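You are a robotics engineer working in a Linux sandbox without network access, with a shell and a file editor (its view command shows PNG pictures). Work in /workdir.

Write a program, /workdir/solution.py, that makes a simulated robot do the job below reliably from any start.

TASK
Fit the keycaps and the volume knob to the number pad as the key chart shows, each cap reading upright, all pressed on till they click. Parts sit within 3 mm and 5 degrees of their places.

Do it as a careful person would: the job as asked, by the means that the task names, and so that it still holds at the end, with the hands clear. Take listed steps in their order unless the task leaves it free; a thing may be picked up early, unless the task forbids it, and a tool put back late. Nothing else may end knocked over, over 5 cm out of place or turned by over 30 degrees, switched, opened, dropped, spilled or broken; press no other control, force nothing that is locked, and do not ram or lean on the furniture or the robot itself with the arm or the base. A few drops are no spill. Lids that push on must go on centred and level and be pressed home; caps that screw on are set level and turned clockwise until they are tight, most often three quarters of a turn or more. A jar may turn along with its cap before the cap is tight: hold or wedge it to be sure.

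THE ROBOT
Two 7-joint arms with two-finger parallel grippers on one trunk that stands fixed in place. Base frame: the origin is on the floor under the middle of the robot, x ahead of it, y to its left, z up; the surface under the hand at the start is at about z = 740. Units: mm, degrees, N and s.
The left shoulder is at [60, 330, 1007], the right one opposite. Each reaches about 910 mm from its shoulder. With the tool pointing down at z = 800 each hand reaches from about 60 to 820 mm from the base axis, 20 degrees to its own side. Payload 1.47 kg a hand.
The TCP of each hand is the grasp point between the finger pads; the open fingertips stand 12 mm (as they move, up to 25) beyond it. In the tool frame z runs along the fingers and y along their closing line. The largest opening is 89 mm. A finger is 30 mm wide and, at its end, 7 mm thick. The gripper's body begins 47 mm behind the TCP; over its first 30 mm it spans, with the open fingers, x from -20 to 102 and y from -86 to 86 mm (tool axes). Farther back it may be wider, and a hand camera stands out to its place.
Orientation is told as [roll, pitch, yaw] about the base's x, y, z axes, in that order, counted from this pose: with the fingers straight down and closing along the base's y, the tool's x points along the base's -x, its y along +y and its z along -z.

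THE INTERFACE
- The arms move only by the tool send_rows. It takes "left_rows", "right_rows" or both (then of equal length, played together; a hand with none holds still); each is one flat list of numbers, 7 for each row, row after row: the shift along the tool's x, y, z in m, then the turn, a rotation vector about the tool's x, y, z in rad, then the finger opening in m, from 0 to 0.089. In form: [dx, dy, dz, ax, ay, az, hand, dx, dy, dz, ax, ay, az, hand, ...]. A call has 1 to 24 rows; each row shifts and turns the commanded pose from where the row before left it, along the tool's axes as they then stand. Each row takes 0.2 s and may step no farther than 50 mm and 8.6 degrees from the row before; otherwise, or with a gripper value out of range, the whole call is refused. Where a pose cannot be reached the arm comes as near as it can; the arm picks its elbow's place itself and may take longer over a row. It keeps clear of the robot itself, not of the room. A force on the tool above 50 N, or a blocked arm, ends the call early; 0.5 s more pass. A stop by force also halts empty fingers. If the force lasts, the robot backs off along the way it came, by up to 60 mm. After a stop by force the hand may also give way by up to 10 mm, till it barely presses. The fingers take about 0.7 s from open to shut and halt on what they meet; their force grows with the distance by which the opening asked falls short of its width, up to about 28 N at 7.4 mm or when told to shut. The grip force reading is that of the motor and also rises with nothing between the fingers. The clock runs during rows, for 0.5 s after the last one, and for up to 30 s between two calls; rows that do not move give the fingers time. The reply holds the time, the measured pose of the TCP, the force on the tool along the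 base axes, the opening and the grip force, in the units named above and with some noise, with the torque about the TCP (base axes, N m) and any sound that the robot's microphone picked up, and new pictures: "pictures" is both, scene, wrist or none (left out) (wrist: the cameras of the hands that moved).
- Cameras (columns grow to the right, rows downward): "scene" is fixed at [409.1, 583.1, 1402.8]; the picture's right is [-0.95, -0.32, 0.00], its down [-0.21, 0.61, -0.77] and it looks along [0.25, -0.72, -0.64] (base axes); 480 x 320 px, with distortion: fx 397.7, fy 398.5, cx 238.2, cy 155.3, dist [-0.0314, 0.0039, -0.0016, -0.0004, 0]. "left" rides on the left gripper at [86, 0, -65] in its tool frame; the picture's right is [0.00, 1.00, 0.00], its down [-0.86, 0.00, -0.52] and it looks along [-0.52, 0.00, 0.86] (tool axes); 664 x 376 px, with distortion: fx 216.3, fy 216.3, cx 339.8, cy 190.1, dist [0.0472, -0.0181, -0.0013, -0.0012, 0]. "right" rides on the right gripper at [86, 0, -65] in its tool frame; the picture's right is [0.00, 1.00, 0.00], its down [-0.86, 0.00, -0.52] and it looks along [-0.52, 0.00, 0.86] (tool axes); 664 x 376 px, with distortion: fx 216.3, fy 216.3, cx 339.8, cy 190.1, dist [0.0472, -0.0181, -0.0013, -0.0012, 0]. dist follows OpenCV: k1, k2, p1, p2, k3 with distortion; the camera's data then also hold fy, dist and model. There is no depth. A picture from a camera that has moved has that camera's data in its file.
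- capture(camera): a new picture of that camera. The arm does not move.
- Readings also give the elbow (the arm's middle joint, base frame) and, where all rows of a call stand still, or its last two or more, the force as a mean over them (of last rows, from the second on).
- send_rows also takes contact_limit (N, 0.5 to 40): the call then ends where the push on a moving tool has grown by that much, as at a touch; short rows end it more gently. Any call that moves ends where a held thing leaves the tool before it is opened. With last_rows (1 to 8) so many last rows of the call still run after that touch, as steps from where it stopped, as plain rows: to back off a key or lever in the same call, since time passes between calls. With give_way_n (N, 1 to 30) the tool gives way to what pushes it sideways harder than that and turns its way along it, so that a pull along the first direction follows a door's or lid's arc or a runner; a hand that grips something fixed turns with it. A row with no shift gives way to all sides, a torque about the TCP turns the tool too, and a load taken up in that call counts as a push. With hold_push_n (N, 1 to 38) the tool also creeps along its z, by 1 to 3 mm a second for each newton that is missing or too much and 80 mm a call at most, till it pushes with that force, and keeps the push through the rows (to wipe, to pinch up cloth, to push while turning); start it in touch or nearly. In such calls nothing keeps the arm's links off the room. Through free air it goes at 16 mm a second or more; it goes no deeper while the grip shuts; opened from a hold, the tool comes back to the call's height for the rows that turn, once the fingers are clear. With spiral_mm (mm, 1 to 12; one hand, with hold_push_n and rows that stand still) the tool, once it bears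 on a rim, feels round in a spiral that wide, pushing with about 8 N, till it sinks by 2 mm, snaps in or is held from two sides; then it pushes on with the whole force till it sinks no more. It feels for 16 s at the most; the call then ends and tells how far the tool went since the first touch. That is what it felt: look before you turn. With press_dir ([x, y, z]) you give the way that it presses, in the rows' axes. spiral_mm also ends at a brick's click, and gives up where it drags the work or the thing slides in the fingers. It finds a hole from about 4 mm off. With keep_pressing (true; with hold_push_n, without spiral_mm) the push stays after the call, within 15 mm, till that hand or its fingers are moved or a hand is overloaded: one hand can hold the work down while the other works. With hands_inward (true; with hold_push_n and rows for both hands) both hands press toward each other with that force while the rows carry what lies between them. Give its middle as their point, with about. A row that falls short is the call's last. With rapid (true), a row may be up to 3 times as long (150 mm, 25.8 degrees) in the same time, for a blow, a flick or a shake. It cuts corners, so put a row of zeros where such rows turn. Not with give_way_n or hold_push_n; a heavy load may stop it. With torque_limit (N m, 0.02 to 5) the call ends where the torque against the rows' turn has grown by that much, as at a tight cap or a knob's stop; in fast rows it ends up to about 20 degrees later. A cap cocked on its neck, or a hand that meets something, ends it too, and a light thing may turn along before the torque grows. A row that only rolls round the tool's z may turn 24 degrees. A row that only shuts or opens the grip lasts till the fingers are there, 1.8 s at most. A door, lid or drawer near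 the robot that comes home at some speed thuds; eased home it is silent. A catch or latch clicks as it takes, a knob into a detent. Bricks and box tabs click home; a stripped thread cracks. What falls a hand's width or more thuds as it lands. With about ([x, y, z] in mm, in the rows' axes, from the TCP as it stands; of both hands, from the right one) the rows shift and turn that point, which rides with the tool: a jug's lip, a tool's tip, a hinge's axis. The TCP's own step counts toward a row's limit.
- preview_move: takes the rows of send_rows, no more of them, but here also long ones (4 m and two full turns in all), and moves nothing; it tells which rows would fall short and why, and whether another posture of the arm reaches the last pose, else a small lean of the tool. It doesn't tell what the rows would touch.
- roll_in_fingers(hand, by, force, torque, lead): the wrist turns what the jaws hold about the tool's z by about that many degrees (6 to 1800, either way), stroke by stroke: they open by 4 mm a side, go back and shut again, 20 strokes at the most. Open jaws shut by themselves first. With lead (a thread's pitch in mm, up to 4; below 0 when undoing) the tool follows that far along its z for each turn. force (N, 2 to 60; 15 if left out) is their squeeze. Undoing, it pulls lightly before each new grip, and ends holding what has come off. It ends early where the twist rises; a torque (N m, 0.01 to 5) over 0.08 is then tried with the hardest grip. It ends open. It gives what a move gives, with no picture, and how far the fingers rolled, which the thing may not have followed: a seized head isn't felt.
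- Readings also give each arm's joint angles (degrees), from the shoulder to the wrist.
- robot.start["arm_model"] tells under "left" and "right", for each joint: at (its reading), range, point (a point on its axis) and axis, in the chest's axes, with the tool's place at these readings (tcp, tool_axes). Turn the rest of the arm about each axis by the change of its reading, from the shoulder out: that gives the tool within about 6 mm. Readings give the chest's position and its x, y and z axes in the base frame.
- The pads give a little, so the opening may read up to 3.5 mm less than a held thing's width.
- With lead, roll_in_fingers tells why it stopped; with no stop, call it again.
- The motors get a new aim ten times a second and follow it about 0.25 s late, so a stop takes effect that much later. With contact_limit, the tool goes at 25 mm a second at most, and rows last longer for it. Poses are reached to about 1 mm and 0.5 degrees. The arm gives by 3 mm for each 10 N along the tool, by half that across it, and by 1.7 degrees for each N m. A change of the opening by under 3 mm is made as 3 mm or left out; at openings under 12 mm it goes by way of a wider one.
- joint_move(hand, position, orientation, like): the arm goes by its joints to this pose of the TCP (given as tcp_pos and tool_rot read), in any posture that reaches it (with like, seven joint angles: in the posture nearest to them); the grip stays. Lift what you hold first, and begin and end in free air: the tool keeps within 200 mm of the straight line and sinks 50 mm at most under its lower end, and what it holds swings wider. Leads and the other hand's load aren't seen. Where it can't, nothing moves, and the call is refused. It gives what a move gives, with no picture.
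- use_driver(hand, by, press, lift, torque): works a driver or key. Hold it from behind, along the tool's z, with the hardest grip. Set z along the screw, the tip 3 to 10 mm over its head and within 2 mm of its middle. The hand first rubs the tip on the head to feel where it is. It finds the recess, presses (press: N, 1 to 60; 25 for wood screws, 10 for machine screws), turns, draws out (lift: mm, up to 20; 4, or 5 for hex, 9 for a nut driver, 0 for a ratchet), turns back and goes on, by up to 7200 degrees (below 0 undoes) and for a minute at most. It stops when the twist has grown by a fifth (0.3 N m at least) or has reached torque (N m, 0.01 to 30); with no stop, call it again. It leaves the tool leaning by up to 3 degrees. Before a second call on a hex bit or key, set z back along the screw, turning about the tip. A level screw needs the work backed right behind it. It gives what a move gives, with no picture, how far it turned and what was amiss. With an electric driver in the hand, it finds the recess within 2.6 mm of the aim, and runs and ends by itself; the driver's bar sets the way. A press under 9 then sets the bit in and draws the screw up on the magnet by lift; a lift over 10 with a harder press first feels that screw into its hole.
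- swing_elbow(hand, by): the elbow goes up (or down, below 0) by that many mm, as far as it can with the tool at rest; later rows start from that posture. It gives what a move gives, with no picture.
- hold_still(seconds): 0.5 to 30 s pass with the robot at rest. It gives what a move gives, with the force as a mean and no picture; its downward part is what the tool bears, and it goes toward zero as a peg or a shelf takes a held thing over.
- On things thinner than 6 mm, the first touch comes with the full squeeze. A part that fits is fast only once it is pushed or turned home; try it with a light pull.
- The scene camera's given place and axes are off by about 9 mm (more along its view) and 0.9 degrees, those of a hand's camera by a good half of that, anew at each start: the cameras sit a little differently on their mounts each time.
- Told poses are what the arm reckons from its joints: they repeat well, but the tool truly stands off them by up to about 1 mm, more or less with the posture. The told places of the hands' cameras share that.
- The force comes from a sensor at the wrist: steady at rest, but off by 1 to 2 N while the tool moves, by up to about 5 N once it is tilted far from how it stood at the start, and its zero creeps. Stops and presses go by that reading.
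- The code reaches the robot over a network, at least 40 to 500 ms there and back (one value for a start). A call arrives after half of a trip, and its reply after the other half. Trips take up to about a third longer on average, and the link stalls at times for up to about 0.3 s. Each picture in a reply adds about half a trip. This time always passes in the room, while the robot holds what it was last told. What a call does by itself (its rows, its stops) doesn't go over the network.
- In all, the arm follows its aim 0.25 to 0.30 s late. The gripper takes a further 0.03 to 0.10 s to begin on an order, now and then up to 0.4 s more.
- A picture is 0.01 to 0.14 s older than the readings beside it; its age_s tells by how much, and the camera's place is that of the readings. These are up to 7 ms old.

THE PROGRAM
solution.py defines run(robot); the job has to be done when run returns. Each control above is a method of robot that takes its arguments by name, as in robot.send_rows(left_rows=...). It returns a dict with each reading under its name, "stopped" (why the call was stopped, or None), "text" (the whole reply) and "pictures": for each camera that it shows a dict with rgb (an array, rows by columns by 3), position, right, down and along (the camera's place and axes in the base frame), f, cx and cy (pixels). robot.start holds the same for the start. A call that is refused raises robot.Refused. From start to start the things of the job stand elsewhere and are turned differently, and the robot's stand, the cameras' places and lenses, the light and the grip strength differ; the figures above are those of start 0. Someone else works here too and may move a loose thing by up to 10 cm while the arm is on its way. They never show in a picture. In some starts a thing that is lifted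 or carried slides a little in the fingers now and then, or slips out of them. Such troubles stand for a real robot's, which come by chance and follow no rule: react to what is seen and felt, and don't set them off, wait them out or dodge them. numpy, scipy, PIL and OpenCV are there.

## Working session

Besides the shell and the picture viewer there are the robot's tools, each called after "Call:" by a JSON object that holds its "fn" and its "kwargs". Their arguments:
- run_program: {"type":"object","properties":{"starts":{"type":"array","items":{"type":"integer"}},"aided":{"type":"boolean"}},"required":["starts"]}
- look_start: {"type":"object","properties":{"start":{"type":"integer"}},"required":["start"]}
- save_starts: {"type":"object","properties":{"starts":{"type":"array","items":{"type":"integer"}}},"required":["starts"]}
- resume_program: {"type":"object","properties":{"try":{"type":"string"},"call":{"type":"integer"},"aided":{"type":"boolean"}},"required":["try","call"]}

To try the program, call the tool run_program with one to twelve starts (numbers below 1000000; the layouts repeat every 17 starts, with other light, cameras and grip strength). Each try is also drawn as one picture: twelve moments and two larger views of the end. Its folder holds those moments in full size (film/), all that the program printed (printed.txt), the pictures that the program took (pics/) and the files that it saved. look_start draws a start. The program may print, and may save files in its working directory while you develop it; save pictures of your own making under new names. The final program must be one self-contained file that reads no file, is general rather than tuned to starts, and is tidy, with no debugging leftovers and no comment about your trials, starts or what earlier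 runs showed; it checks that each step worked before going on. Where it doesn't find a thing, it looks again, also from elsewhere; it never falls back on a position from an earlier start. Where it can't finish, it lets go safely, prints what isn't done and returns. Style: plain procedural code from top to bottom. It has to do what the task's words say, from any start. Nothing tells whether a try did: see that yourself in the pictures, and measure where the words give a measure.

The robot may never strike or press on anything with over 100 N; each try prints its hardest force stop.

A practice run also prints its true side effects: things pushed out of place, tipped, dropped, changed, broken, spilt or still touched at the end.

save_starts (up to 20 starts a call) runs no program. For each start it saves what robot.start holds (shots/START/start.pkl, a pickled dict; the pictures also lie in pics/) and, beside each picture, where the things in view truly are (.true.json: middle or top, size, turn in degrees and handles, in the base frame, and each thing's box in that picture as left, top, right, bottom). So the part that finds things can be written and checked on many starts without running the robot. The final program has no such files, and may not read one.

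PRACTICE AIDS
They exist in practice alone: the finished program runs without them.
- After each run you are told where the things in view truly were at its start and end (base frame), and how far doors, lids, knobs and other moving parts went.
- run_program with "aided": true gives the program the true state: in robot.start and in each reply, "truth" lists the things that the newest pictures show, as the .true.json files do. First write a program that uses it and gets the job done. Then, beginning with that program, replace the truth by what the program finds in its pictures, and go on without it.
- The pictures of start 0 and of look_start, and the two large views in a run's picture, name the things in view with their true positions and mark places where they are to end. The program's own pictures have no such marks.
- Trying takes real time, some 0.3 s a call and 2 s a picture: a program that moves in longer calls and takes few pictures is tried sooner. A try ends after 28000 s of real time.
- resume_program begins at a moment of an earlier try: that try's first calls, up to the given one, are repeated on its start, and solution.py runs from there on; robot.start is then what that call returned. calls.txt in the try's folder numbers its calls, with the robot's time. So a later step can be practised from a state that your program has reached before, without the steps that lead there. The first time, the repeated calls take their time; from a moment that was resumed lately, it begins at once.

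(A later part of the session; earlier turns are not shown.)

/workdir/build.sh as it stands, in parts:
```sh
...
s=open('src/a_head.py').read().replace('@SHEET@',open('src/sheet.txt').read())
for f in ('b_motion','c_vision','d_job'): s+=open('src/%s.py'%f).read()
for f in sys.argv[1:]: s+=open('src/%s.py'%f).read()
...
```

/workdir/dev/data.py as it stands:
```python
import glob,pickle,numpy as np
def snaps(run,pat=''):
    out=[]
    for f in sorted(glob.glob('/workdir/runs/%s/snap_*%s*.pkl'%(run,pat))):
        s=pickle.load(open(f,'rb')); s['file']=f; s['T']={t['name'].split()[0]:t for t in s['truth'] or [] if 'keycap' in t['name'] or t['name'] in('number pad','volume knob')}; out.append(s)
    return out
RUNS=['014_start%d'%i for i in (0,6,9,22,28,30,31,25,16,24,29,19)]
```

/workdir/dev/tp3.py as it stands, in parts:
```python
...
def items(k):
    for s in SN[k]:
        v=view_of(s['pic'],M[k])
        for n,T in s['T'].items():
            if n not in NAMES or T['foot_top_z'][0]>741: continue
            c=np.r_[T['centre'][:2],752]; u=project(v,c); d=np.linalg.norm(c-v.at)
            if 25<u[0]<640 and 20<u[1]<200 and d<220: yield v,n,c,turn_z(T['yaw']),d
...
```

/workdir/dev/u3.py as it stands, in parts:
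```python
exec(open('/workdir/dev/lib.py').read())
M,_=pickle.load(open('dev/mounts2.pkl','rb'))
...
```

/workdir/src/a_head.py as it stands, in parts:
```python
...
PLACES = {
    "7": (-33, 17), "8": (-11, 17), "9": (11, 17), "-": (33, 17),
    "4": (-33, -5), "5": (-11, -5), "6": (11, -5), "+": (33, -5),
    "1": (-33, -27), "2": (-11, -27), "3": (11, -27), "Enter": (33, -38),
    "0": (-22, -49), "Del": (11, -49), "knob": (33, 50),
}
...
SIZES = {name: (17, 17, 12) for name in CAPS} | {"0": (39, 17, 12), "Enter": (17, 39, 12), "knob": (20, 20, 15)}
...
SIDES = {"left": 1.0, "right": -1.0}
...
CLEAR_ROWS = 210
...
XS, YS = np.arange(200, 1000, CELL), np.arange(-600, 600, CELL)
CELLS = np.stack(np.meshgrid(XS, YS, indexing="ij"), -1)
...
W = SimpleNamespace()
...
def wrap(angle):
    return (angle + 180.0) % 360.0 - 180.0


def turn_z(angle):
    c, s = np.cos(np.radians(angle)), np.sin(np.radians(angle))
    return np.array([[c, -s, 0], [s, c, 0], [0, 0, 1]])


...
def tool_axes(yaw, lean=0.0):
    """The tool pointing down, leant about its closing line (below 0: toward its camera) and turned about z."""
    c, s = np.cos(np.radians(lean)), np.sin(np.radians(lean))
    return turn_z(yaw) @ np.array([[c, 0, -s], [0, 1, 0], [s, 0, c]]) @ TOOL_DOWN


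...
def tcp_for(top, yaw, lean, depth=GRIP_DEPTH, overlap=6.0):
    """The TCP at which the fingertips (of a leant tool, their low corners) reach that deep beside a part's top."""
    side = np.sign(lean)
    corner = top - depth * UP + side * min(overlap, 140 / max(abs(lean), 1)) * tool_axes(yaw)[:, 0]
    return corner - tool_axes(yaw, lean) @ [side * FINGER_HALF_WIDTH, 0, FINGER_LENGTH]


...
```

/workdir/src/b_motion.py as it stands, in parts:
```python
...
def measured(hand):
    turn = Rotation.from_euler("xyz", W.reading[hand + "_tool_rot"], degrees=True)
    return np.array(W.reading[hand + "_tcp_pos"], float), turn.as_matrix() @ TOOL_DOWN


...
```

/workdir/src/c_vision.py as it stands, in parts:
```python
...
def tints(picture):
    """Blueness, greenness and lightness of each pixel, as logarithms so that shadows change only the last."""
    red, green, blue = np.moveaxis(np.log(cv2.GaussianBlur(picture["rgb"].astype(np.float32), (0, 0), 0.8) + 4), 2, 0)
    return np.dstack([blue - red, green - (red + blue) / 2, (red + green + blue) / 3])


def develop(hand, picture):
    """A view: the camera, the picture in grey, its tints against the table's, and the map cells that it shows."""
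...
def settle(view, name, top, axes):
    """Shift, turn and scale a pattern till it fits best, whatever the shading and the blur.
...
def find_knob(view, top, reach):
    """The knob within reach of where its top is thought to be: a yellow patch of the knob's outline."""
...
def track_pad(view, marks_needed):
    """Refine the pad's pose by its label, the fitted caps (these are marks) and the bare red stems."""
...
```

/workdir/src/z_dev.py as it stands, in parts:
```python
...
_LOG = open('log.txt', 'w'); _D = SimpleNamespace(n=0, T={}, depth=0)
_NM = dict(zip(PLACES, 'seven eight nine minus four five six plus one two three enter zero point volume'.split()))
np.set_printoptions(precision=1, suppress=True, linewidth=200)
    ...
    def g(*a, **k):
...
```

```bash
cd /workdir; for r in 015_start0 015_start21 015_start18; do echo == $r; grep -A1 -E "=has_slid|=read_again" runs/$r/log.txt | grep -E "TRUE" | grep -v "z\[740" | sed -E 's/ +/ /g; s/c\[[^]]*\] yaw[-0-9]+ //; s/ pad.*//; s/^ ?[0-9.]+ TRUE //' | awk '{k=$1; if(k!=p) printf "\n%s:",k; $1=""; printf " |%s",$0; p=k}'; echo; done
```

```text
== 015_start0

8: | tilt1 z[783.0, 796.0] off[-1.1 -0.4] dyaw0 | tilt0 z[760.0, 772.0] off[-0.1 -0.2] dyaw-5
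9: | tilt0 z[785.0, 797.0] off[-0. 0.5] dyaw0 | tilt0 z[760.0, 772.0] off[ 0.1 -0.5] dyaw1
knob: | tilt0 z[781.0, 796.0] off[ 0.2 -0.6] dyaw2 | tilt0 z[757.0, 772.0] off[0.1 0.4] dyaw4
4: | tilt0 z[784.0, 796.0] off[-0.6 -0.1] dyaw0 | tilt0 z[760.0, 772.0] off[-0.6 -0.1] dyaw-2
1: | tilt0 z[785.0, 797.0] off[-0.9 -0.3] dyaw0 | tilt0 z[760.0, 772.0] off[-0.1 0.8] dyaw0
+: | tilt0 z[784.0, 796.0] off[-0.1 -0. ] dyaw0 | tilt0 z[760.0, 772.0] off[-0.1 -0. ] dyaw0
5: | tilt1 z[784.0, 796.0] off[-0.5 0.6] dyaw0 | tilt0 z[760.0, 772.0] off[-0.5 0.6] dyaw1
7: | tilt0 z[784.0, 796.0] off[-0.3 0.1] dyaw0 | tilt0 z[760.0, 772.0] off[-0.3 0.1] dyaw1
3: | tilt1 z[784.0, 796.0] off[-0.6 0.1] dyaw0 | tilt0 z[760.0, 772.0] off[-0.6 0.1] dyaw-2
Enter: | tilt0 z[784.0, 796.0] off[-2.2 0.5] dyaw-1 | tilt0 z[760.0, 772.0] off[-0.1 -0.3] dyaw0
-: | tilt0 z[784.0, 796.0] off[-1.8 -0.1] dyaw0 | tilt0 z[760.0, 772.0] off[-0.8 0. ] dyaw0
0: | tilt0 z[784.0, 796.0] off[ 0.9 -0.9] dyaw0 | tilt0 z[760.0, 772.0] off[-0.2 -0.1] dyaw0
Del: | tilt0 z[784.0, 796.0] off[-0.8 -1.1] dyaw-1 | tilt0 z[760.0, 772.0] off[ 0.1 -0. ] dyaw0
6: | tilt1 z[784.0, 796.0] off[-0.3 0.3] dyaw0 | tilt0 z[760.0, 772.0] off[-0.3 0.3] dyaw2
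2: | tilt0 z[784.0, 796.0] off[0.2 0.5] dyaw0 | tilt0 z[760.0, 772.0] off[-0.8 0.4] dyaw-3
== 015_start21

Del: | tilt0 z[784.0, 796.0] off[-3.1 1.1] dyaw-1 | tilt0 z[784.0, 796.0] off[-1.2 -0. ] dyaw-1 | tilt0 z[760.0, 772.0] off[-0.2 -0.1] dyaw-2
7: | tilt0 z[784.0, 796.0] off[-1.6 1.1] dyaw0 | tilt0 z[760.0, 772.0] off[ 0.3 -0.1] dyaw2
2: | tilt0 z[785.0, 797.0] off[0.8 1.8] dyaw0 | tilt0 z[760.0, 772.0] off[-0.4 -0.1] dyaw2
4: | tilt0 z[783.0, 795.0] off[-0.6 -0.1] dyaw0 | tilt0 z[760.0, 772.0] off[-0.6 -0.1] dyaw-3
knob: | tilt1 z[781.0, 797.0] off[ 0.4 -0.7] dyaw138 | tilt0 z[757.0, 772.0] off[0.5 0.3] dyaw132
-: | tilt0 z[784.0, 796.0] off[-1.4 0.3] dyaw-1 | tilt0 z[760.0, 772.0] off[-0.4 0.2] dyaw-3
Enter: | tilt0 z[784.0, 796.0] off[-0.2 -0. ] dyaw0 | tilt0 z[760.0, 772.0] off[-0.2 -0. ] dyaw-1
8: | tilt1 z[785.0, 798.0] off[-1.6 0.2] dyaw0 | tilt0 z[784.0, 796.0] off[-0.6 0.1] dyaw-1 | tilt0 z[760.0, 772.0] off[-0.6 0.1] dyaw-3
5: | tilt0 z[784.0, 796.0] off[-1.3 2.1] dyaw-1 | tilt0 z[784.0, 796.0] off[0.6 0.9] dyaw0 | tilt0 z[760.0, 772.0] off[-0.5 -0. ] dyaw-1
9: | tilt0 z[783.0, 796.0] off[0.5 0.1] dyaw0 | tilt0 z[760.0, 772.0] off[0.5 0.1] dyaw3
3: | tilt0 z[781.0, 794.0] off[-1.2 1. ] dyaw0 | tilt0 z[783.0, 796.0] off[0.8 0.9] dyaw0 | tilt0 z[760.0, 772.0] off[-0.3 -0. ] dyaw-6
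6: | tilt0 z[784.0, 796.0] off[-0.4 0.1] dyaw-1 | tilt0 z[760.0, 772.0] off[-0.4 0.1] dyaw-1
0: | tilt0 z[785.0, 797.0] off[-1.3 0.8] dyaw0 | tilt0 z[760.0, 772.0] off[-0.4 -0.2] dyaw-1
+: | tilt1 z[785.0, 797.0] off[-1.4 -0.8] dyaw-2 | tilt0 z[760.0, 772.0] off[-0.3 0.1] dyaw1
1: | tilt0 z[784.0, 796.0] off[0.6 0.7] dyaw0 | tilt0 z[760.0, 772.0] off[-0.5 -0.2] dyaw2
== 015_start18

7: | tilt0 z[784.0, 796.0] off[ 1. -0.3] dyaw0 | tilt0 z[760.0, 772.0] off[-0.1 0.2] dyaw-5
-: | tilt0 z[784.0, 796.0] off[ 1.1 -1. ] dyaw0 | tilt22 z[758.0, 777.0] off[ 1.1 -1. ] dyaw0
+: | tilt1 z[784.0, 796.0] off[ 0.4 -0.2] dyaw-2 | tilt0 z[760.0, 772.0] off[-0.3 0.5] dyaw-1
2: | tilt1 z[784.0, 796.0] off[-0.1 0.4] dyaw-1 | tilt0 z[760.0, 772.0] off[-0.1 0.4] dyaw0
Enter: | tilt0 z[783.0, 796.0] off[-1.2 -2.6] dyaw-1 | tilt0 z[760.0, 772.0] off[0.2 0.2] dyaw0
4: | tilt0 z[784.0, 797.0] off[ 0. -2.5] dyaw0 | tilt1 z[783.0, 796.0] off[-0. -1.1] dyaw-1 | tilt0 z[760.0, 772.0] off[-0.1 0.3] dyaw-6
3: | tilt0 z[784.0, 796.0] off[ 0.6 -1.6] dyaw0 | tilt1 z[784.0, 796.0] off[-0.2 0.5] dyaw-1 | tilt0 z[760.0, 772.0] off[-0.2 0.5] dyaw0
5: | tilt0 z[784.0, 796.0] off[-0.8 -0.4] dyaw-2 | tilt0 z[760.0, 772.0] off[-0.2 0.4] dyaw-2
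9: | tilt0 z[784.0, 796.0] off[-0.2 -1.1] dyaw-1 | tilt0 z[760.0, 772.0] off[-0.3 0.4] dyaw-2
Del: | tilt0 z[784.0, 796.0] off[ 0.7 -1.5] dyaw-1 | tilt1 z[784.0, 796.0] off[-2.8 -2.4] dyaw-1 | tilt0 z[760.0, 772.0] off[-0.8 -0.2] dyaw1
6: | tilt0 z[784.0, 796.0] off[ 1.2 -0.9] dyaw-1 | tilt0 z[784.0, 796.0] off[-0.2 0.4] dyaw0 | tilt0 z[760.0, 772.0] off[-0.2 0.4] dyaw0
8: | tilt0 z[784.0, 796.0] off[ 1.2 -1.1] dyaw-1 | tilt0 z[760.0, 772.0] off[-0.2 0.3] dyaw-1
knob: | tilt0 z[781.0, 797.0] off[-0. -1.4] dyaw145 | tilt0 z[757.0, 772.0] off[0.6 0.7] dyaw141
0: | tilt0 z[784.0, 796.0] off[-1. -0.6] dyaw-1 | tilt0 z[760.0, 772.0] off[-0.3 0.1] dyaw0
1: | tilt0 z[784.0, 796.0] off[-2.2 1. ] dyaw0 | tilt0 z[760.0, 772.0] off[-0.8 1.1] dyaw0
```

```bash
cd /workdir; grep -n -B32 -A14 "does not sit" runs/015_start18/log.txt | cut -c1-210; grep -E "level|mount" runs/015_start*/log.txt | grep -v fit_mount
```

```text
161- 178.2      #107 pic 022
162- 178.2      =read_again - [553.2  26.9 751.2] -127.07 -> <name=- top=[553.1  26.4 751.2] yaw=-127.06 rise=1.71 score=0.97>
163- 178.2         TRUE - c[552.0, 28.0, 746.0] yaw-127 tilt0 z[740.0, 752.0] off[-166.6   80.2] dyaw-170 pad[716.0, 48.0] 43
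164- 178.2      >close_on <name=- hand=left turn=180 yaw=52.93 lean=-12 width=15.30 serves=True cost=12.87> [553.1  26.4 751.2]
165- 178.2        #108 l [551.1, 24.2, 795.9] [0.2, 11.8, 53.1] F [0.4, -0.1, -0.1] w 24.0 J [-16, 51, 55, 98, -35, 55, -78]  
166- 179.7        #109 l [551.5, 24.7, 773.7] [0.1, 11.7, 53.1] F [0.3, -0.1, -0.3] w 24.0 J [-15, 53, 53, 98, -36, 53, -78]  
167- 181.8        #110 l [551.5, 24.6, 773.9] [0.1, 11.7, 53.0] F [0.2, -0.1, -0.1] w 15.6 J [-15, 53, 53, 98, -36, 53, -78]  
168- 183.3        #111 l [551.5, 24.3, 817.9] [0.1, 11.8, 53.1] F [0.2, -0.2, -0.4] w 15.6 J [-17, 49, 56, 97, -33, 58, -78]  
169- 185.1    >put_on
170- 185.1      #113 l [701.7, 75.0, 818.0] [0.2, 12.2, -166.6] F [0.2, 0.2, 0.6] w 15.6 J [12, 47, 16, 78, -25, 49, 51]  
171- 190.8      #114 l [732.3, 84.8, 818.3] [0.2, 12.0, -137.7] F [0.2, 0.5, 0.1] w 15.6 J [19, 57, 8, 58, -20, 62, 74]  
172- 193.3      #115 pic 023
173- 193.3           inhand 0.65 [730.3  81.6 794.7] rise 4.7 yaw 26.5
174- 193.3           inhand 0.65 [730.3  81.6 794.7] rise 4.5 yaw 26.6
175- 193.3           inhand 0.83 [731.7  82.5 794.7] rise 1.5 yaw 40.3
176- 193.3           inhand 0.45 [728.4  80.7 794.7] rise 6.0 yaw 13.9
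177- 193.3           inhand 0.68 [732.4  83.1 794.7] rise 3.5 yaw 44.9
178- 193.3      =has_slid [729.7  82.4 794.7] -> False
179- 193.3         TRUE - c[730.0, 83.0, 790.0] yaw43 tilt0 z[784.0, 796.0] off[ 1.1 -1. ] dyaw0 pad[716.0, 48.0] 43
180- 193.3      =track_pad 0 -> True
181- 193.3         pad [717.1  47.6  42.2]
182- 193.3      #116 l [733.0, 85.1, 806.1] [0.2, 12.0, -137.7] F [0.1, 0.4, 0.0] w 15.6 J [19, 58, 8, 58, -20, 61, 74]  
183- 195.2      #117 l [733.3, 85.3, 798.3] [0.2, 12.0, -137.7] F [0.4, 0.3, -0.2] w 15.6 J [19, 58, 8, 58, -20, 60, 74]  
184- 197.7      #118 l [733.3, 85.3, 798.3] [0.2, 12.0, -137.7] F [0.3, 0.2, -0.2] w 21.1 J [19, 58, 8, 58, -20, 60, 74]  
185- 199.2      #119 l [732.9, 85.4, 818.0] [0.2, 12.0, -137.7] F [-0.1, 0.5, -0.1] w 21.6 J [19, 57, 8, 58, -20, 62, 74]  
186- 200.5  >press -
187- 200.5    #121 l [686.8, 33.8, 833.4] [-0.1, -0.1, -137.8] F [-0.2, 0.1, 0.1] w 21.6 J [18, 56, 14, 56, -12, 70, 72]  
188- 202.6    #122 pic 024
189- 202.6    =track_pad 1 -> True
190- 202.6       pad [717.3  47.6  42.4]
191- 202.6    =read_again - [730.2  82.4 770. ] 42.42 -> <name=- top=[732.6  83.8 770. ] yaw=41.52 rise=2.14 score=0.98>
192- 202.6       TRUE - c[730.0, 83.0, 767.0] yaw43 tilt22 z[758.0, 777.0] off[ 1.1 -1. ] dyaw0 pad[716.0, 48.0] 43
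193: 202.6    !! RuntimeError('the - does not sit on its place') 
194- 202.6  #124 l [705.5, 59.5, 874.0] [-0.1, -0.1, -137.8] F [0.1, -0.2, 0.1] w 39.6 J [17, 57, 13, 47, -11, 77, 69]  
195- 204.9  #125 pic 025
196- 204.9  >follow_lead
197- 204.9    #127 l [728.3, 137.7, 816.2] [-0.2, -0.1, -137.8] F [0.1, -0.1, -0.1] w 39.2 J [10, 58, 12, 56, -11, 68, 63]  
198- 207.6    #128 pic 026
199- 207.6  >follow_lead
200- 207.6    #130 l [678.5, 165.5, 815.5] [0.1, 0.2, -137.7] F [-0.2, -0.1, -0.2] w 39.6 J [4, 43, 15, 81, -12, 57, 64]  
201- 209.9    #131 pic 027
202- 209.9    =read_part <centre=[716.2 198.2] length=18.00 width=18.00 yaw=90.00> -> <name=+ top=[716.1 198.5 751.2] yaw=-7.62 rise=0.06 score=0.99>
203- 209.9    =choose_grasp arr868 -> <name=+ hand=left turn=90 yaw=82.38 lean=-12 width=15.30 serves=True cost=12.95>
204- 209.9    >pick <name=+ hand=left turn=90 yaw=82.38 lean=-12 width=15.30 serves=True cost=12.95> <name=+ top=[716.1 198.5 751.2] yaw=-7.62 rise=0.06 score=0.99 height=12>
205- 209.9      #133 l [713.1, 193.3, 818.6] [-0.1, 11.6, 88.9] F [0.0, -0.3, 0.2] w 24.4 J [-19, 56, 44, 73, -27, 61, -69]  
206- 216.3      #134 l [715.2, 195.2, 818.7] [0.0, 11.9, 82.6] F [0.2, -0.1, 0.2] w 24.4 J [-19, 58, 44, 70, -27, 64, -76]  
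207- 217.8      #135 pic 028
runs/015_start0/log.txt:  53.8     level 738.10
runs/015_start0/log.txt:  75.8       mount [-0.6  2.3 -3.8 -0.1  0.4 -0.1]
runs/015_start0/log.txt:  97.5     level 739.30
runs/015_start0/log.txt: 118.9       mount [-9.5 -1.3  1.8 -0.5  0.4 -0.3]
runs/015_start18/log.txt:  56.7     level 739.00
runs/015_start18/log.txt:  78.2       mount [ 3.6  2.5 -5.   0.   0.1  0. ]
runs/015_start18/log.txt:  99.4     level 739.20
runs/015_start18/log.txt: 120.3       mount [ 1.6 -8.9  4.6  0.   0.1 -0. ]
runs/015_start21/log.txt:  49.8     level 739.30
runs/015_start21/log.txt:  71.1       mount [ 1.5  3.6 -7.9  0.  -0.  -0.6]
runs/015_start21/log.txt:  93.1     level 739.70
runs/015_start21/log.txt: 114.8       mount [ 1.7  2.  -4.7 -0.4 -0.6  0.1]
```

```bash
cd /workdir; cat > dev/lib.py <<'EOF'
import sys,pickle,glob,time,re; sys.path.insert(0,'/workdir/dev')
from data import *
exec(open('/workdir/src/a_head.py').read().replace('@SHEET@',open('/workdir/src/sheet.txt').read())+''.join(open('/workdir/src/%s.py'%f).read() for f in('b_motion','c_vision','d_job')))
np.set_printoptions(precision=1,suppress=True,linewidth=200)
NM=dict(zip('seven eight nine minus four five six plus one two three enter zero point volume'.split(),PLACES)); MN={v:k for k,v in NM.items()}
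def fresh():
    W.mount={h:np.zeros(6) for h in SIDES}; W.table=740.; W.table_blue={}; W.pad=None; W.fitted=set(); W.unpressed=set(); W.leads=[]; W.dead_ends=[]
    W.free=np.zeros(CELLS.shape[:2],bool); W.chart_foot=np.full(len(YS),700.)
def blue(S):
    for h in SIDES:
        L=[tints(s['pic'])[:CLEAR_ROWS,:,0] for s in S if s['hand']==h]
        if L: W.table_blue[h]=np.percentile(L,85)
def load(run,n):
    s=pickle.load(open('/workdir/runs/%s/snap_%03d.pkl'%(run,n),'rb')); fresh(); vars(W).update(s['W']); W.reading=s['last']
    s['T']={t['name'].split()[0]:t for t in s['truth'] or []}
    return s,(develop(s['hand'],s['pic']) if s['hand'] in W.table_blue else None)
def pics(run,after):
    out=[];n=None
    for l in open('/workdir/runs/%s/log.txt'%run):
        m=re.search(r'pic (\d+)',l)
        if m: n=int(m[1])
        if after in l: out.append(n)
    return out
EOF
cat > dev/u6.py <<'EOF'
exec(open('/workdir/dev/lib.py').read())
for r in sys.argv[1:]:
    print(r)
    for n in pics(r,'=has_slid'):
        s,v=load(r,n); g=W.held; h=g.hand; yaw,lean=W.facing[h]; F=turn_z(yaw)
        top=measured(h)[0]-tcp_for(np.zeros(3),yaw,lean); t=s['T'][MN[g.name]]; p=s['T']['number']
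        track_pad(v,0); told=np.r_[W.pad[:2]-p['centre'][:2],W.table-740]
        true=np.r_[t['centre'][:2],t['centre'][2]+SIZES[g.name][2]/2]+told
        if g.name=='knob': f=find_knob(v,top,12); f.rise=0
        else: f=max((settle(v,g.name,top+k*tool_axes(yaw)[:,0],turn_z(yaw-g.turn)) for k in (0,-2.5,2.5,-5,5)),key=lambda f:f.score)
        print(' ',n,h[0],g.name.ljust(5),'lean',lean,'true',F.T@(true-top),'tilt',t['tilt'],' seen',(F.T@(f.top-top))[:2],'rise %.1f score %.2f'%(f.rise,f.score),'dyaw %.1f'%wrap(f.yaw-yaw+g.turn))
EOF
python dev/u6.py 015_start0 015_start21 015_start18
```

```text
015_start0
  19 r 8     lean 0 true [-0.8  0.1  0. ] tilt 1  seen [-0.5  0.2] rise -1.8 score 0.90 dyaw 0.6
  23 r 9     lean 0 true [-0.4  0.6  1. ] tilt 0  seen [0.5 0.4] rise 0.3 score 0.93 dyaw -0.3
  27 r knob  lean 0 true [-0.4 -0.4 -0.2] tilt 0  seen [ 0.7 -0.1] rise 0.0 score 0.93 dyaw -82.9
  31 r 4     lean 0 true [ 0.3  0.4 -0.1] tilt 0  seen [0.  0.2] rise 0.8 score 0.93 dyaw -0.2
  35 r 1     lean 0 true [-0.  -0.7  1.3] tilt 0  seen [1.3 0.1] rise 1.8 score 0.94 dyaw -0.4
  39 r +     lean 0 true [0.2 0.8 0.4] tilt 0  seen [0.2 0.3] rise -0.0 score 0.82 dyaw -1.0
  43 r 5     lean 0 true [-1.1 -0.6  0.2] tilt 1  seen [-0.2  0.1] rise -1.3 score 0.96 dyaw 1.1
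  47 r 7     lean 0 true [0.5 0.1 0.6] tilt 0  seen [0.5 0.7] rise -0.3 score 0.84 dyaw -0.5
  51 r 3     lean 0 true [-0.9  0.3  0.5] tilt 1  seen [-0.3  0.5] rise 0.3 score 0.93 dyaw -0.5
  55 l Enter lean -12 true [ 0.6  1.3 -0. ] tilt 0  seen [0.4 0.5] rise 0.6 score 0.86 dyaw -1.2
  59 l -     lean 0 true [0.2 1.2 0. ] tilt 0  seen [0.1 0.6] rise 1.3 score 0.82 dyaw -1.1
  63 r 0     lean 0 true [-0.5  0.8  0.4] tilt 0  seen [-0.   0.6] rise -1.1 score 0.91 dyaw 0.5
  67 r Del   lean -12 true [-0.4 -0.1  0.5] tilt 0  seen [-0.6  0.5] rise 2.9 score 0.81 dyaw -3.9
  71 r 6     lean 0 true [-0.2  0.2  0.6] tilt 1  seen [-0.1  0.3] rise 1.5 score 0.96 dyaw -1.1
  75 r 2     lean 0 true [0.3 0.6 0.7] tilt 0  seen [1.  0.8] rise 0.2 score 0.89 dyaw -3.5
015_start21
  19 l Del   lean 0 true [ 1.8 -0.6  0.1] tilt 0  seen [ 2.8 -0.9] rise -0.6 score 0.97 dyaw 2.0
  22 l Del   lean 0 true [-0.2 -0.9  0. ] tilt 0  seen [-0.7 -1.1] rise -0.7 score 0.94 dyaw 1.7
  28 l 7     lean 0 true [ 0.8 -2.1  0. ] tilt 0  seen [ 1.1 -1.6] rise -2.5 score 0.93 dyaw -0.9
  32 l 2     lean 0 true [0.6 0.8 0.7] tilt 0  seen [1.1 0.6] rise -0.8 score 0.97 dyaw -0.8
  36 l 4     lean 0 true [-0.2 -1.1 -0.2] tilt 0  seen [-0.2 -1.2] rise -1.3 score 0.93 dyaw 0.4
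  40 l knob  lean 0 true [-0.3 -1.   0. ] tilt 1  seen [ 0.1 -0.9] rise 0.0 score 0.94 dyaw -4.5
  47 l -     lean 0 true [-1.7  0.2  0.5] tilt 0  seen [-1.4  0.5] rise -0.4 score 0.95 dyaw -0.4
  51 l Enter lean 0 true [ 0.4 -1.1  0.3] tilt 0  seen [ 0.6 -0.9] rise -1.2 score 0.92 dyaw -0.5
  55 l 8     lean 0 true [ 1.5 -1.1  0.9] tilt 1  seen [ 2.4 -1.2] rise -0.0 score 0.97 dyaw -0.7
  58 l 8     lean 0 true [-0.1 -0.8  0.6] tilt 0  seen [ 0.9 -1.3] rise 0.9 score 0.94 dyaw -1.1
  62 l 5     lean 0 true [1.7 0.8 0.4] tilt 0  seen [2.7 0.6] rise -0.2 score 0.90 dyaw 1.7
  65 l 5     lean 0 true [-0.2 -0.7  0. ] tilt 0  seen [ 0.4 -0.6] rise -1.2 score 0.97 dyaw 1.5
  69 l 9     lean 0 true [-0.4 -1.3  0.6] tilt 0  seen [ 0.4 -1.2] rise -0.0 score 0.96 dyaw 0.1
  73 l 3     lean 0 true [-0.6 -1.1 -2.6] tilt 0  seen [-2.5 -1.2] rise -2.7 score 0.90 dyaw -0.4
  76 l 3     lean 0 true [ 0.6  0.7 -0.7] tilt 0  seen [0.2 0.7] rise 0.4 score 0.95 dyaw 0.2
  80 l 6     lean 0 true [-0.3  0.1  0.2] tilt 0  seen [0.2 0.3] rise -0.3 score 0.96 dyaw 0.9
  84 l 0     lean 0 true [-1.7  0.7  0.5] tilt 0  seen [-0.5  0.4] rise 0.1 score 0.97 dyaw -0.5
  88 l +     lean -24 true [-0.3  0.9 -0.6] tilt 1  seen [-0.   1.2] rise -2.9 score 0.84 dyaw -0.2
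  92 r 1     lean 0 true [ 0.8  0.  -0.3] tilt 0  seen [ 0.4 -0.4] rise -0.8 score 0.95 dyaw -0.6
015_start18
  19 l 7     lean 0 true [-0. -1.  0.] tilt 0  seen [ 0.4 -1.4] rise -0.5 score 0.88 dyaw -1.2
  23 l -     lean -12 true [-1.1  0.8  0.5] tilt 0  seen [-1.5  1.2] rise 1.5 score 0.83 dyaw -2.3
  29 l +     lean -12 true [-0.5 -0.5 -0. ] tilt 1  seen [-0.9 -0.2] rise 0.3 score 0.88 dyaw -1.6
  33 l 2     lean -12 true [-0.4 -0.4  0.6] tilt 1  seen [-0.3 -0.3] rise 0.6 score 0.90 dyaw -1.4
  37 r Enter lean -24 true [-0.6 -0.1 -0.1] tilt 0  seen [0.  0.7] rise -0.2 score 0.94 dyaw -0.0
  41 l 4     lean 0 true [2.3 0.2 0.2] tilt 0  seen [3.1 0.2] rise 0.1 score 0.95 dyaw -0.8
  44 l 4     lean 0 true [-0.1 -1.6 -0.3] tilt 1  seen [-0.4 -1.6] rise -1.4 score 0.91 dyaw -1.9
  48 l 3     lean -12 true [-2.3 -1.1  0.4] tilt 0  seen [-1.9 -0.7] rise -0.7 score 0.87 dyaw 1.3
  51 l 3     lean 12 true [-0.5 -0.2 -0.3] tilt 1  seen [-0.4  0.3] rise -0.9 score 0.93 dyaw -2.3
  55 l 5     lean -12 true [0.2 0.6 0.4] tilt 0  seen [0.7 1.1] rise 0.6 score 0.88 dyaw -0.9
  59 l 9     lean 0 true [ 1.2 -0.2  0.1] tilt 0  seen [0.8 0.1] rise -0.0 score 0.95 dyaw -0.0
  63 l Del   lean -18 true [-2.5 -0.3  0.2] tilt 0  seen [-2.3 -0.1] rise 2.2 score 0.92 dyaw -0.2
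  66 r Del   lean -18 true [ 1.3 -0.1 -0.6] tilt 1  seen [0.7 0.4] rise 2.3 score 0.89 dyaw -2.1
  72 l 6     lean -12 true [-1.6  0.3  0.3] tilt 0  seen [-1.9  0.9] rise 1.2 score 0.81 dyaw -1.2
  75 l 6     lean -12 true [0.1 0.1 0.6] tilt 0  seen [ 0.4 -0.2] rise -0.6 score 0.91 dyaw 1.0
  79 l 8     lean 0 true [ 0.4 -1.   0.6] tilt 0  seen [ 1.  -1.4] rise -0.4 score 0.90 dyaw 0.1
  83 l knob  lean 0 true [-0.6 -0.4  0.3] tilt 0  seen [ 0.4 -1.5] rise 0.0 score 0.93 dyaw -42.6
  87 r 0     lean -12 true [-1.1 -0.2 -0. ] tilt 0  seen [-1.4  0.4] rise -3.3 score 0.83 dyaw -2.1
  91 r 1     lean -12 true [ 1.3 -0.3 -0. ] tilt 0  seen [0.3 0.2] rise 1.9 score 0.82 dyaw 1.0
```

```bash
cd /workdir && cat build.sh && wc -l src/* && cut -c1-220 src/a_head.py && cat src/b_motion.py
```

```text
#!/bin/bash
cd /workdir
python - "$@" <<'PY'
import sys
s=open('src/a_head.py').read().replace('@SHEET@',open('src/sheet.txt').read())
for f in ('b_motion','c_vision','d_job'): s+=open('src/%s.py'%f).read()
for f in sys.argv[1:]: s+=open('src/%s.py'%f).read()
open('solution.py','w').write(s); compile(s,'solution.py','exec'); print(len(s.split('\n')),'lines')
PY
  115 src/a_head.py
  174 src/b_motion.py
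  280 src/c_vision.py
  426 src/d_job.py
   34 src/sheet.txt
   68 src/z_dev.py
 1097 total
"""Fit the keycaps and the volume knob to the number pad. Lengths are in mm, angles in degrees, forces in N."""
import base64
import zlib
from types import SimpleNamespace

import cv2
import numpy as np
from scipy import ndimage
from scipy.optimize import least_squares
from scipy.spatial.transform import Rotation

# The key chart: where each part belongs, from the pad's middle (x to the right, y toward the pad's label).
PLACES = {
    "7": (-33, 17), "8": (-11, 17), "9": (11, 17), "-": (33, 17),
    "4": (-33, -5), "5": (-11, -5), "6": (11, -5), "+": (33, -5),
    "1": (-33, -27), "2": (-11, -27), "3": (11, -27), "Enter": (33, -38),
    "0": (-22, -49), "Del": (11, -49), "knob": (33, 50),
}
CAPS = [name for name in PLACES if name != "knob"]
SIZES = {name: (17, 17, 12) for name in CAPS} | {"0": (39, 17, 12), "Enter": (17, 39, 12), "knob": (20, 20, 15)}
PAD_SIZE = (102, 132, 15)
STEM_HEIGHT = 23.5
HOME_HEIGHT = 30.8

# What the caps' legends (in the order of CAPS) and the pad's label look like: one grey strip, 27 pixels high.
SCALE = 2.0
STRIP = np.frombuffer(zlib.decompress(base64.b64decode("""
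@SHEET@
""")), np.uint8).reshape(27, -1).astype(np.float32)
LABEL = STRIP[:, 27 * len(CAPS):]
PATTERNS = {name: STRIP[:, 27 * i:27 * i + 27] for i, name in enumerate(CAPS)}
PATTERNS |= {"label": LABEL, "label start": LABEL[:, 4:57], "label end": LABEL[:, 64:117]}
LABEL_PLACES = {"label": (-16, 48), "label start": (-31, 48), "label end": (-1, 48)}

# The robot. HULL holds spheres (x, y, z, radius) round the hand, in the tool's frame.
SIDES = {"left": 1.0, "right": -1.0}
UP = np.array([0.0, 0.0, 1.0])
TOOL_DOWN = np.diag([-1.0, 1.0, -1.0])
CAMERA = np.array([86.0, 0.0, -65.0])
CLEAR_ROWS = 210
FINGER_LENGTH, FINGER_HALF_WIDTH, FINGER_THICKNESS = 25.0, 15.0, 7.0
HULL = np.array([[86, 0, -65, 36], [0, 50, -65, 42], [0, -50, -65, 42], [0, 0, -150, 66], [0, 0, -250, 90]]
                + [[x, y, 25, 2] for x in (-15, 15) for y in (-20, 20)], float)
MAX_STRETCH = 636.0
LEANS = (0, -12, 12, -18, 18, -24, -30, -38, -46)
GRIP_DEPTH = 4.0
TRAVEL_HEIGHT = 52.0

# The map of the table: square cells, rows along x and columns along y.
CELL = 2.0
XS, YS = np.arange(200, 1000, CELL), np.arange(-600, 600, CELL)
CELLS = np.stack(np.meshgrid(XS, YS, indexing="ij"), -1)

# All that is known of the robot and the room.
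W = SimpleNamespace()


# ---------------------------------------------------------------- geometry

def wrap(angle):
    return (angle + 180.0) % 360.0 - 180.0


def turn_z(angle):
    c, s = np.cos(np.radians(angle)), np.sin(np.radians(angle))
    return np.array([[c, -s, 0], [s, c, 0], [0, 0, 1]])


def yaw_of(axes):
    return np.degrees(np.arctan2(-axes[0, 1], axes[1, 1]))


def apart(a, b):
    return np.hypot(a[0] - b[0], a[1] - b[1])


def over_table(point, height):
    return np.array([point[0], point[1], W.table + height])


def on_pad(place, height):
    return over_table(W.pad[:2] + turn_z(W.pad[2])[:2, :2] @ place, height)


def home_of(name):
    return on_pad(PLACES[name], HOME_HEIGHT)


def box_corners(top, yaw, size):
    corners = np.array([[x, y, z] for x in (-0.5, 0.5) for y in (-0.5, 0.5) for z in (-1, 0)])
    return top + (corners * size) @ turn_z(yaw).T


def tool_axes(yaw, lean=0.0):
    """The tool pointing down, leant about its closing line (below 0: toward its camera) and turned about z."""
    c, s = np.cos(np.radians(lean)), np.sin(np.radians(lean))
    return turn_z(yaw) @ np.array([[c, 0, -s], [0, 1, 0], [s, 0, c]]) @ TOOL_DOWN


def finger_drop(axes):
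    """How far the lowest corner of the fingers lies under the TCP."""
    return FINGER_HALF_WIDTH * abs(axes[2, 0]) - FINGER_LENGTH * axes[2, 2]


def tcp_for(top, yaw, lean, depth=GRIP_DEPTH, overlap=6.0):
    """The TCP at which the fingertips (of a leant tool, their low corners) reach that deep beside a part's top."""
    side = np.sign(lean)
    corner = top - depth * UP + side * min(overlap, 140 / max(abs(lean), 1)) * tool_axes(yaw)[:, 0]
    return corner - tool_axes(yaw, lean) @ [side * FINGER_HALF_WIDTH, 0, FINGER_LENGTH]


def at_height(tcp, yaw, lean, height=TRAVEL_HEIGHT):
    """The TCP above the given one at which the fingertips are that high over the table."""
    return over_table(tcp, height + finger_drop(tool_axes(yaw, lean)))


# ---------------------------------------------------------------- reach

def bearing(hand, tcp, axes):
    """The direction from the shoulder to the wrist."""
    way = tcp - 247.0 * axes[:, 2] - W.shoulder[hand]
    return np.degrees(np.arctan2(way[1], way[0]))


def stretch(hand, tcp, axes):
    """How far the upper arm and the forearm have to span."""
    flange = tcp - 247.0 * axes[:, 2]
    back = W.shoulder[hand] - flange
    back -= (back @ axes[:, 2]) * axes[:, 2]
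    return np.linalg.norm(flange + 76.0 * back / np.linalg.norm(back) - W.shoulder[hand])


def chart_gap(tcp, axes):
    """The room between the hand and the charts, which lean back from their foot."""
    centres = tcp + HULL[:, :3] @ axes.T
    ahead = 0.89 * (W.chart_foot + 0.5 * (centres[:, 2:] - W.table) - centres[:, :1])
    return np.min(np.hypot(np.maximum(ahead, 0), YS - centres[:, 1:2]) - HULL[:, 3:])


def reachable(hand, tcp, yaw, lean):
    axes = tool_axes(yaw, lean)
    wrist_can_roll = abs(wrap(yaw - bearing(hand, tcp, axes))) > 8
    return wrist_can_roll and stretch(hand, tcp, axes) < MAX_STRETCH and chart_gap(tcp, axes) > 0


def can_work(hand, top, yaw, lean):
    tcp = tcp_for(top, yaw, lean)
    return reachable(hand, tcp, yaw, lean) and reachable(hand, at_height(tcp, yaw, lean), yaw, lean)


# ---------------------------------------------------------------- motion

def measured(hand):
    turn = Rotation.from_euler("xyz", W.reading[hand + "_tool_rot"], degrees=True)
    return np.array(W.reading[hand + "_tcp_pos"], float), turn.as_matrix() @ TOOL_DOWN


def force(hand):
    return np.array(W.reading[hand + "_contact_force"], float)


def adopt_pose(hand):
    tcp, axes = W.aim[hand] = measured(hand)
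    yaw = yaw_of(axes)
    W.facing[hand] = (yaw, np.degrees(np.arcsin(axes[:, 2] @ turn_z(yaw)[:, 0])))


def rows_along(hand, poses, split=True):
    tcp, axes = W.aim[hand]
    rows = []
    for next_tcp, next_axes in poses:
        turn = Rotation.from_matrix(axes.T @ next_axes).as_rotvec()
        length = max(np.linalg.norm(next_tcp - tcp) / 48, np.degrees(np.linalg.norm(turn)) / 8.4)
        count = int(length) + 1 if split else 1
        for _ in range(count):
            rows += [*(axes.T @ (next_tcp - tcp) / count / 1000), *(turn / count), W.opening[hand] / 1000]
            axes = axes @ Rotation.from_rotvec(turn / count).as_matrix()
        tcp, axes = next_tcp, next_axes
    return [float(value) for value in rows]


def send(hand, poses, **options):
    """Move through the poses. Return False if a touch that was asked for ended the move; raise at other stops."""
    rows, start = rows_along(hand, poses), W.aim[hand][0]
    for first in range(0, len(rows), 7 * 24):
        W.reading = W.robot.send_rows(**{hand + "_rows": rows[first:first + 7 * 24]}, pictures="none", **options)
        text, stopped = W.reading["text"], W.reading["stopped"]
        W.clicked |= "snap" in text
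        if stopped and "contact_limit" in options and "left the tool" not in text and "out of reach" not in text:
            way = poses[-1][0] - start
            W.aim[hand] = (start + way * ((measured(hand)[0] - start) @ way) / (way @ way), poses[-1][1])
            return False
        if stopped or "out of reach" in text:
            adopt_pose(hand)
            raise RuntimeError(f"the {hand} hand was stopped: {stopped or 'out of reach'}")
    W.aim[hand] = poses[-1]
    return True


def straight(hand, tcp, step, rest=0, **options):
    start, axes = W.aim[hand][0], tool_axes(*W.facing[hand])
    count = int(np.linalg.norm(tcp - start) / step) + 1
    poses = [(start + (tcp - start) * i / count, axes) for i in range(1, count + 1)]
    return send(hand, poses + poses[-1:] * rest, **options)


def grip(hand, opening):
    W.opening[hand] = opening
    send(hand, [W.aim[hand]] * 3)
    return W.reading[hand + "_grip_width"]


def lift(hand, height=TRAVEL_HEIGHT):
    tcp = at_height(W.aim[hand][0], *W.facing[hand], height)
    if tcp[2] > W.aim[hand][0][2] + 2:
        straight(hand, tcp, 10)


def route(hand, tcp, turn, lean):
    """Poses along a straight line, eased at its ends and drawn in where the charts or the arm's reach demand it."""
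    start, (first_yaw, first_lean) = W.aim[hand][0], W.facing[hand]
    count = int(1.4 * max(np.linalg.norm(tcp - start) / 45, np.hypot(turn, lean - first_lean) / 8)) + 2
    poses = []
    for i in range(1, count + 1):
        share = (1 - np.cos(np.pi * i / count)) / 4 + i / count / 2
        at, axes = start + (tcp - start) * share, tool_axes(first_yaw + turn * share, first_lean + (lean - first_lean) * share)
        while i < count and chart_gap(at, axes) < 0:
            at = at - [2, 0, 0]
        if i < count:
            inward = (W.shoulder[hand] - at) * [1, 1, 0]
            at = at + inward / np.linalg.norm(inward) * max(0.0, stretch(hand, at, axes) - MAX_STRETCH)
        poses.append((at, axes))
    return poses


def glide(hand, tcp, yaw, lean):
    """Go to a pose by rows, turning whichever way the wrist can. Return False if there is no such way."""
    swing = wrap(bearing(hand, tcp, tool_axes(yaw, lean)) - bearing(hand, *W.aim[hand]))
    options = []
    for turn in wrap(yaw - W.facing[hand][0]) + np.array([0, -360, 360]):
        roll = abs(W.reading[hand + "_joint angles"][6] + SIDES[hand] * (turn - swing))
        if abs(turn) < 370 and roll < 215:
            options.append((abs(turn) + 20 * max(0, roll - 175), turn))
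    for _, turn in sorted(options):
        poses = route(hand, tcp, turn, lean)
        samples = [poses[i] for i in np.unique(np.linspace(0, len(poses) - 1, 20).round().astype(int))]
        if "short" not in W.robot.preview_move(**{hand + "_rows": rows_along(hand, samples, split=False)})["text"]:
            send(hand, poses + poses[-1:] * 2)
            true_tcp, true_axes = measured(hand)
            drift = Rotation.from_matrix(poses[-1][1].T @ true_axes).as_rotvec()
            W.aim[hand] = ((tcp + true_tcp) / 2, poses[-1][1] @ Rotation.from_rotvec(0.4 * drift).as_matrix())
            W.facing[hand] = (yaw, lean)
            return True
    return False


def straighten_arm(hand, tcp, yaw):
    """Go by the joints into the plain posture, elbow up and pointing toward the given pose."""
    here = W.aim[hand][0]
    glide(hand, np.array([min(here[0], 620.0), here[1], max(here[2], W.table + 160)]), *W.facing[hand])
    way = bearing(hand, tcp, tool_axes(yaw))
    at = over_table(W.shoulder[hand] + turn_z(way) @ [540, 0, 0], 170)
    roll = np.clip((yaw - way) % 360, 30, 330)
    span, upper_arm, forearm = stretch(hand, at, tool_axes(yaw)), 298.0, 351.0
    rise = np.degrees(np.arcsin((at[2] + 247.0 - W.shoulder[hand][2]) / span))
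    shoulder = 80 - rise - np.degrees(np.arccos((upper_arm ** 2 + span ** 2 - forearm ** 2) / (2 * upper_arm * span)))
    elbow = 203 - np.degrees(np.arccos((upper_arm ** 2 + forearm ** 2 - span ** 2) / (2 * upper_arm * forearm)))
    like = [-SIDES[hand] * way, shoulder, 0, elbow, 0, 180 - shoulder - elbow, SIDES[hand] * (roll - 180)]
    W.reading = W.robot.joint_move(hand=hand, position=at.tolist(), orientation=[0.0, 0.0, float(wrap(way + roll))],
                                   like=[float(angle) for angle in like])
    adopt_pose(hand)


def travel(hand, tcp, yaw, lean=0.0, opening=None):
    """Rise clear of the table's things and go to a pose above them."""
    lift(hand)
    if opening is not None:
        W.opening[hand] = opening
    twisted = abs(W.reading[hand + "_joint angles"][2]) > 65 and stretch(hand, tcp, tool_axes(yaw, lean)) > 450
    if (twisted and not W.held) or not glide(hand, tcp, yaw, lean):
        straighten_arm(hand, tcp, yaw)
        if not glide(hand, tcp, yaw, lean):
            raise RuntimeError(f"the {hand} hand finds no way to {tcp.round()}")


def park(hand):
    lift(hand, 70)
    travel(hand, over_table((450, SIDES[hand] * 520), 210), SIDES[hand] * 90)
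```

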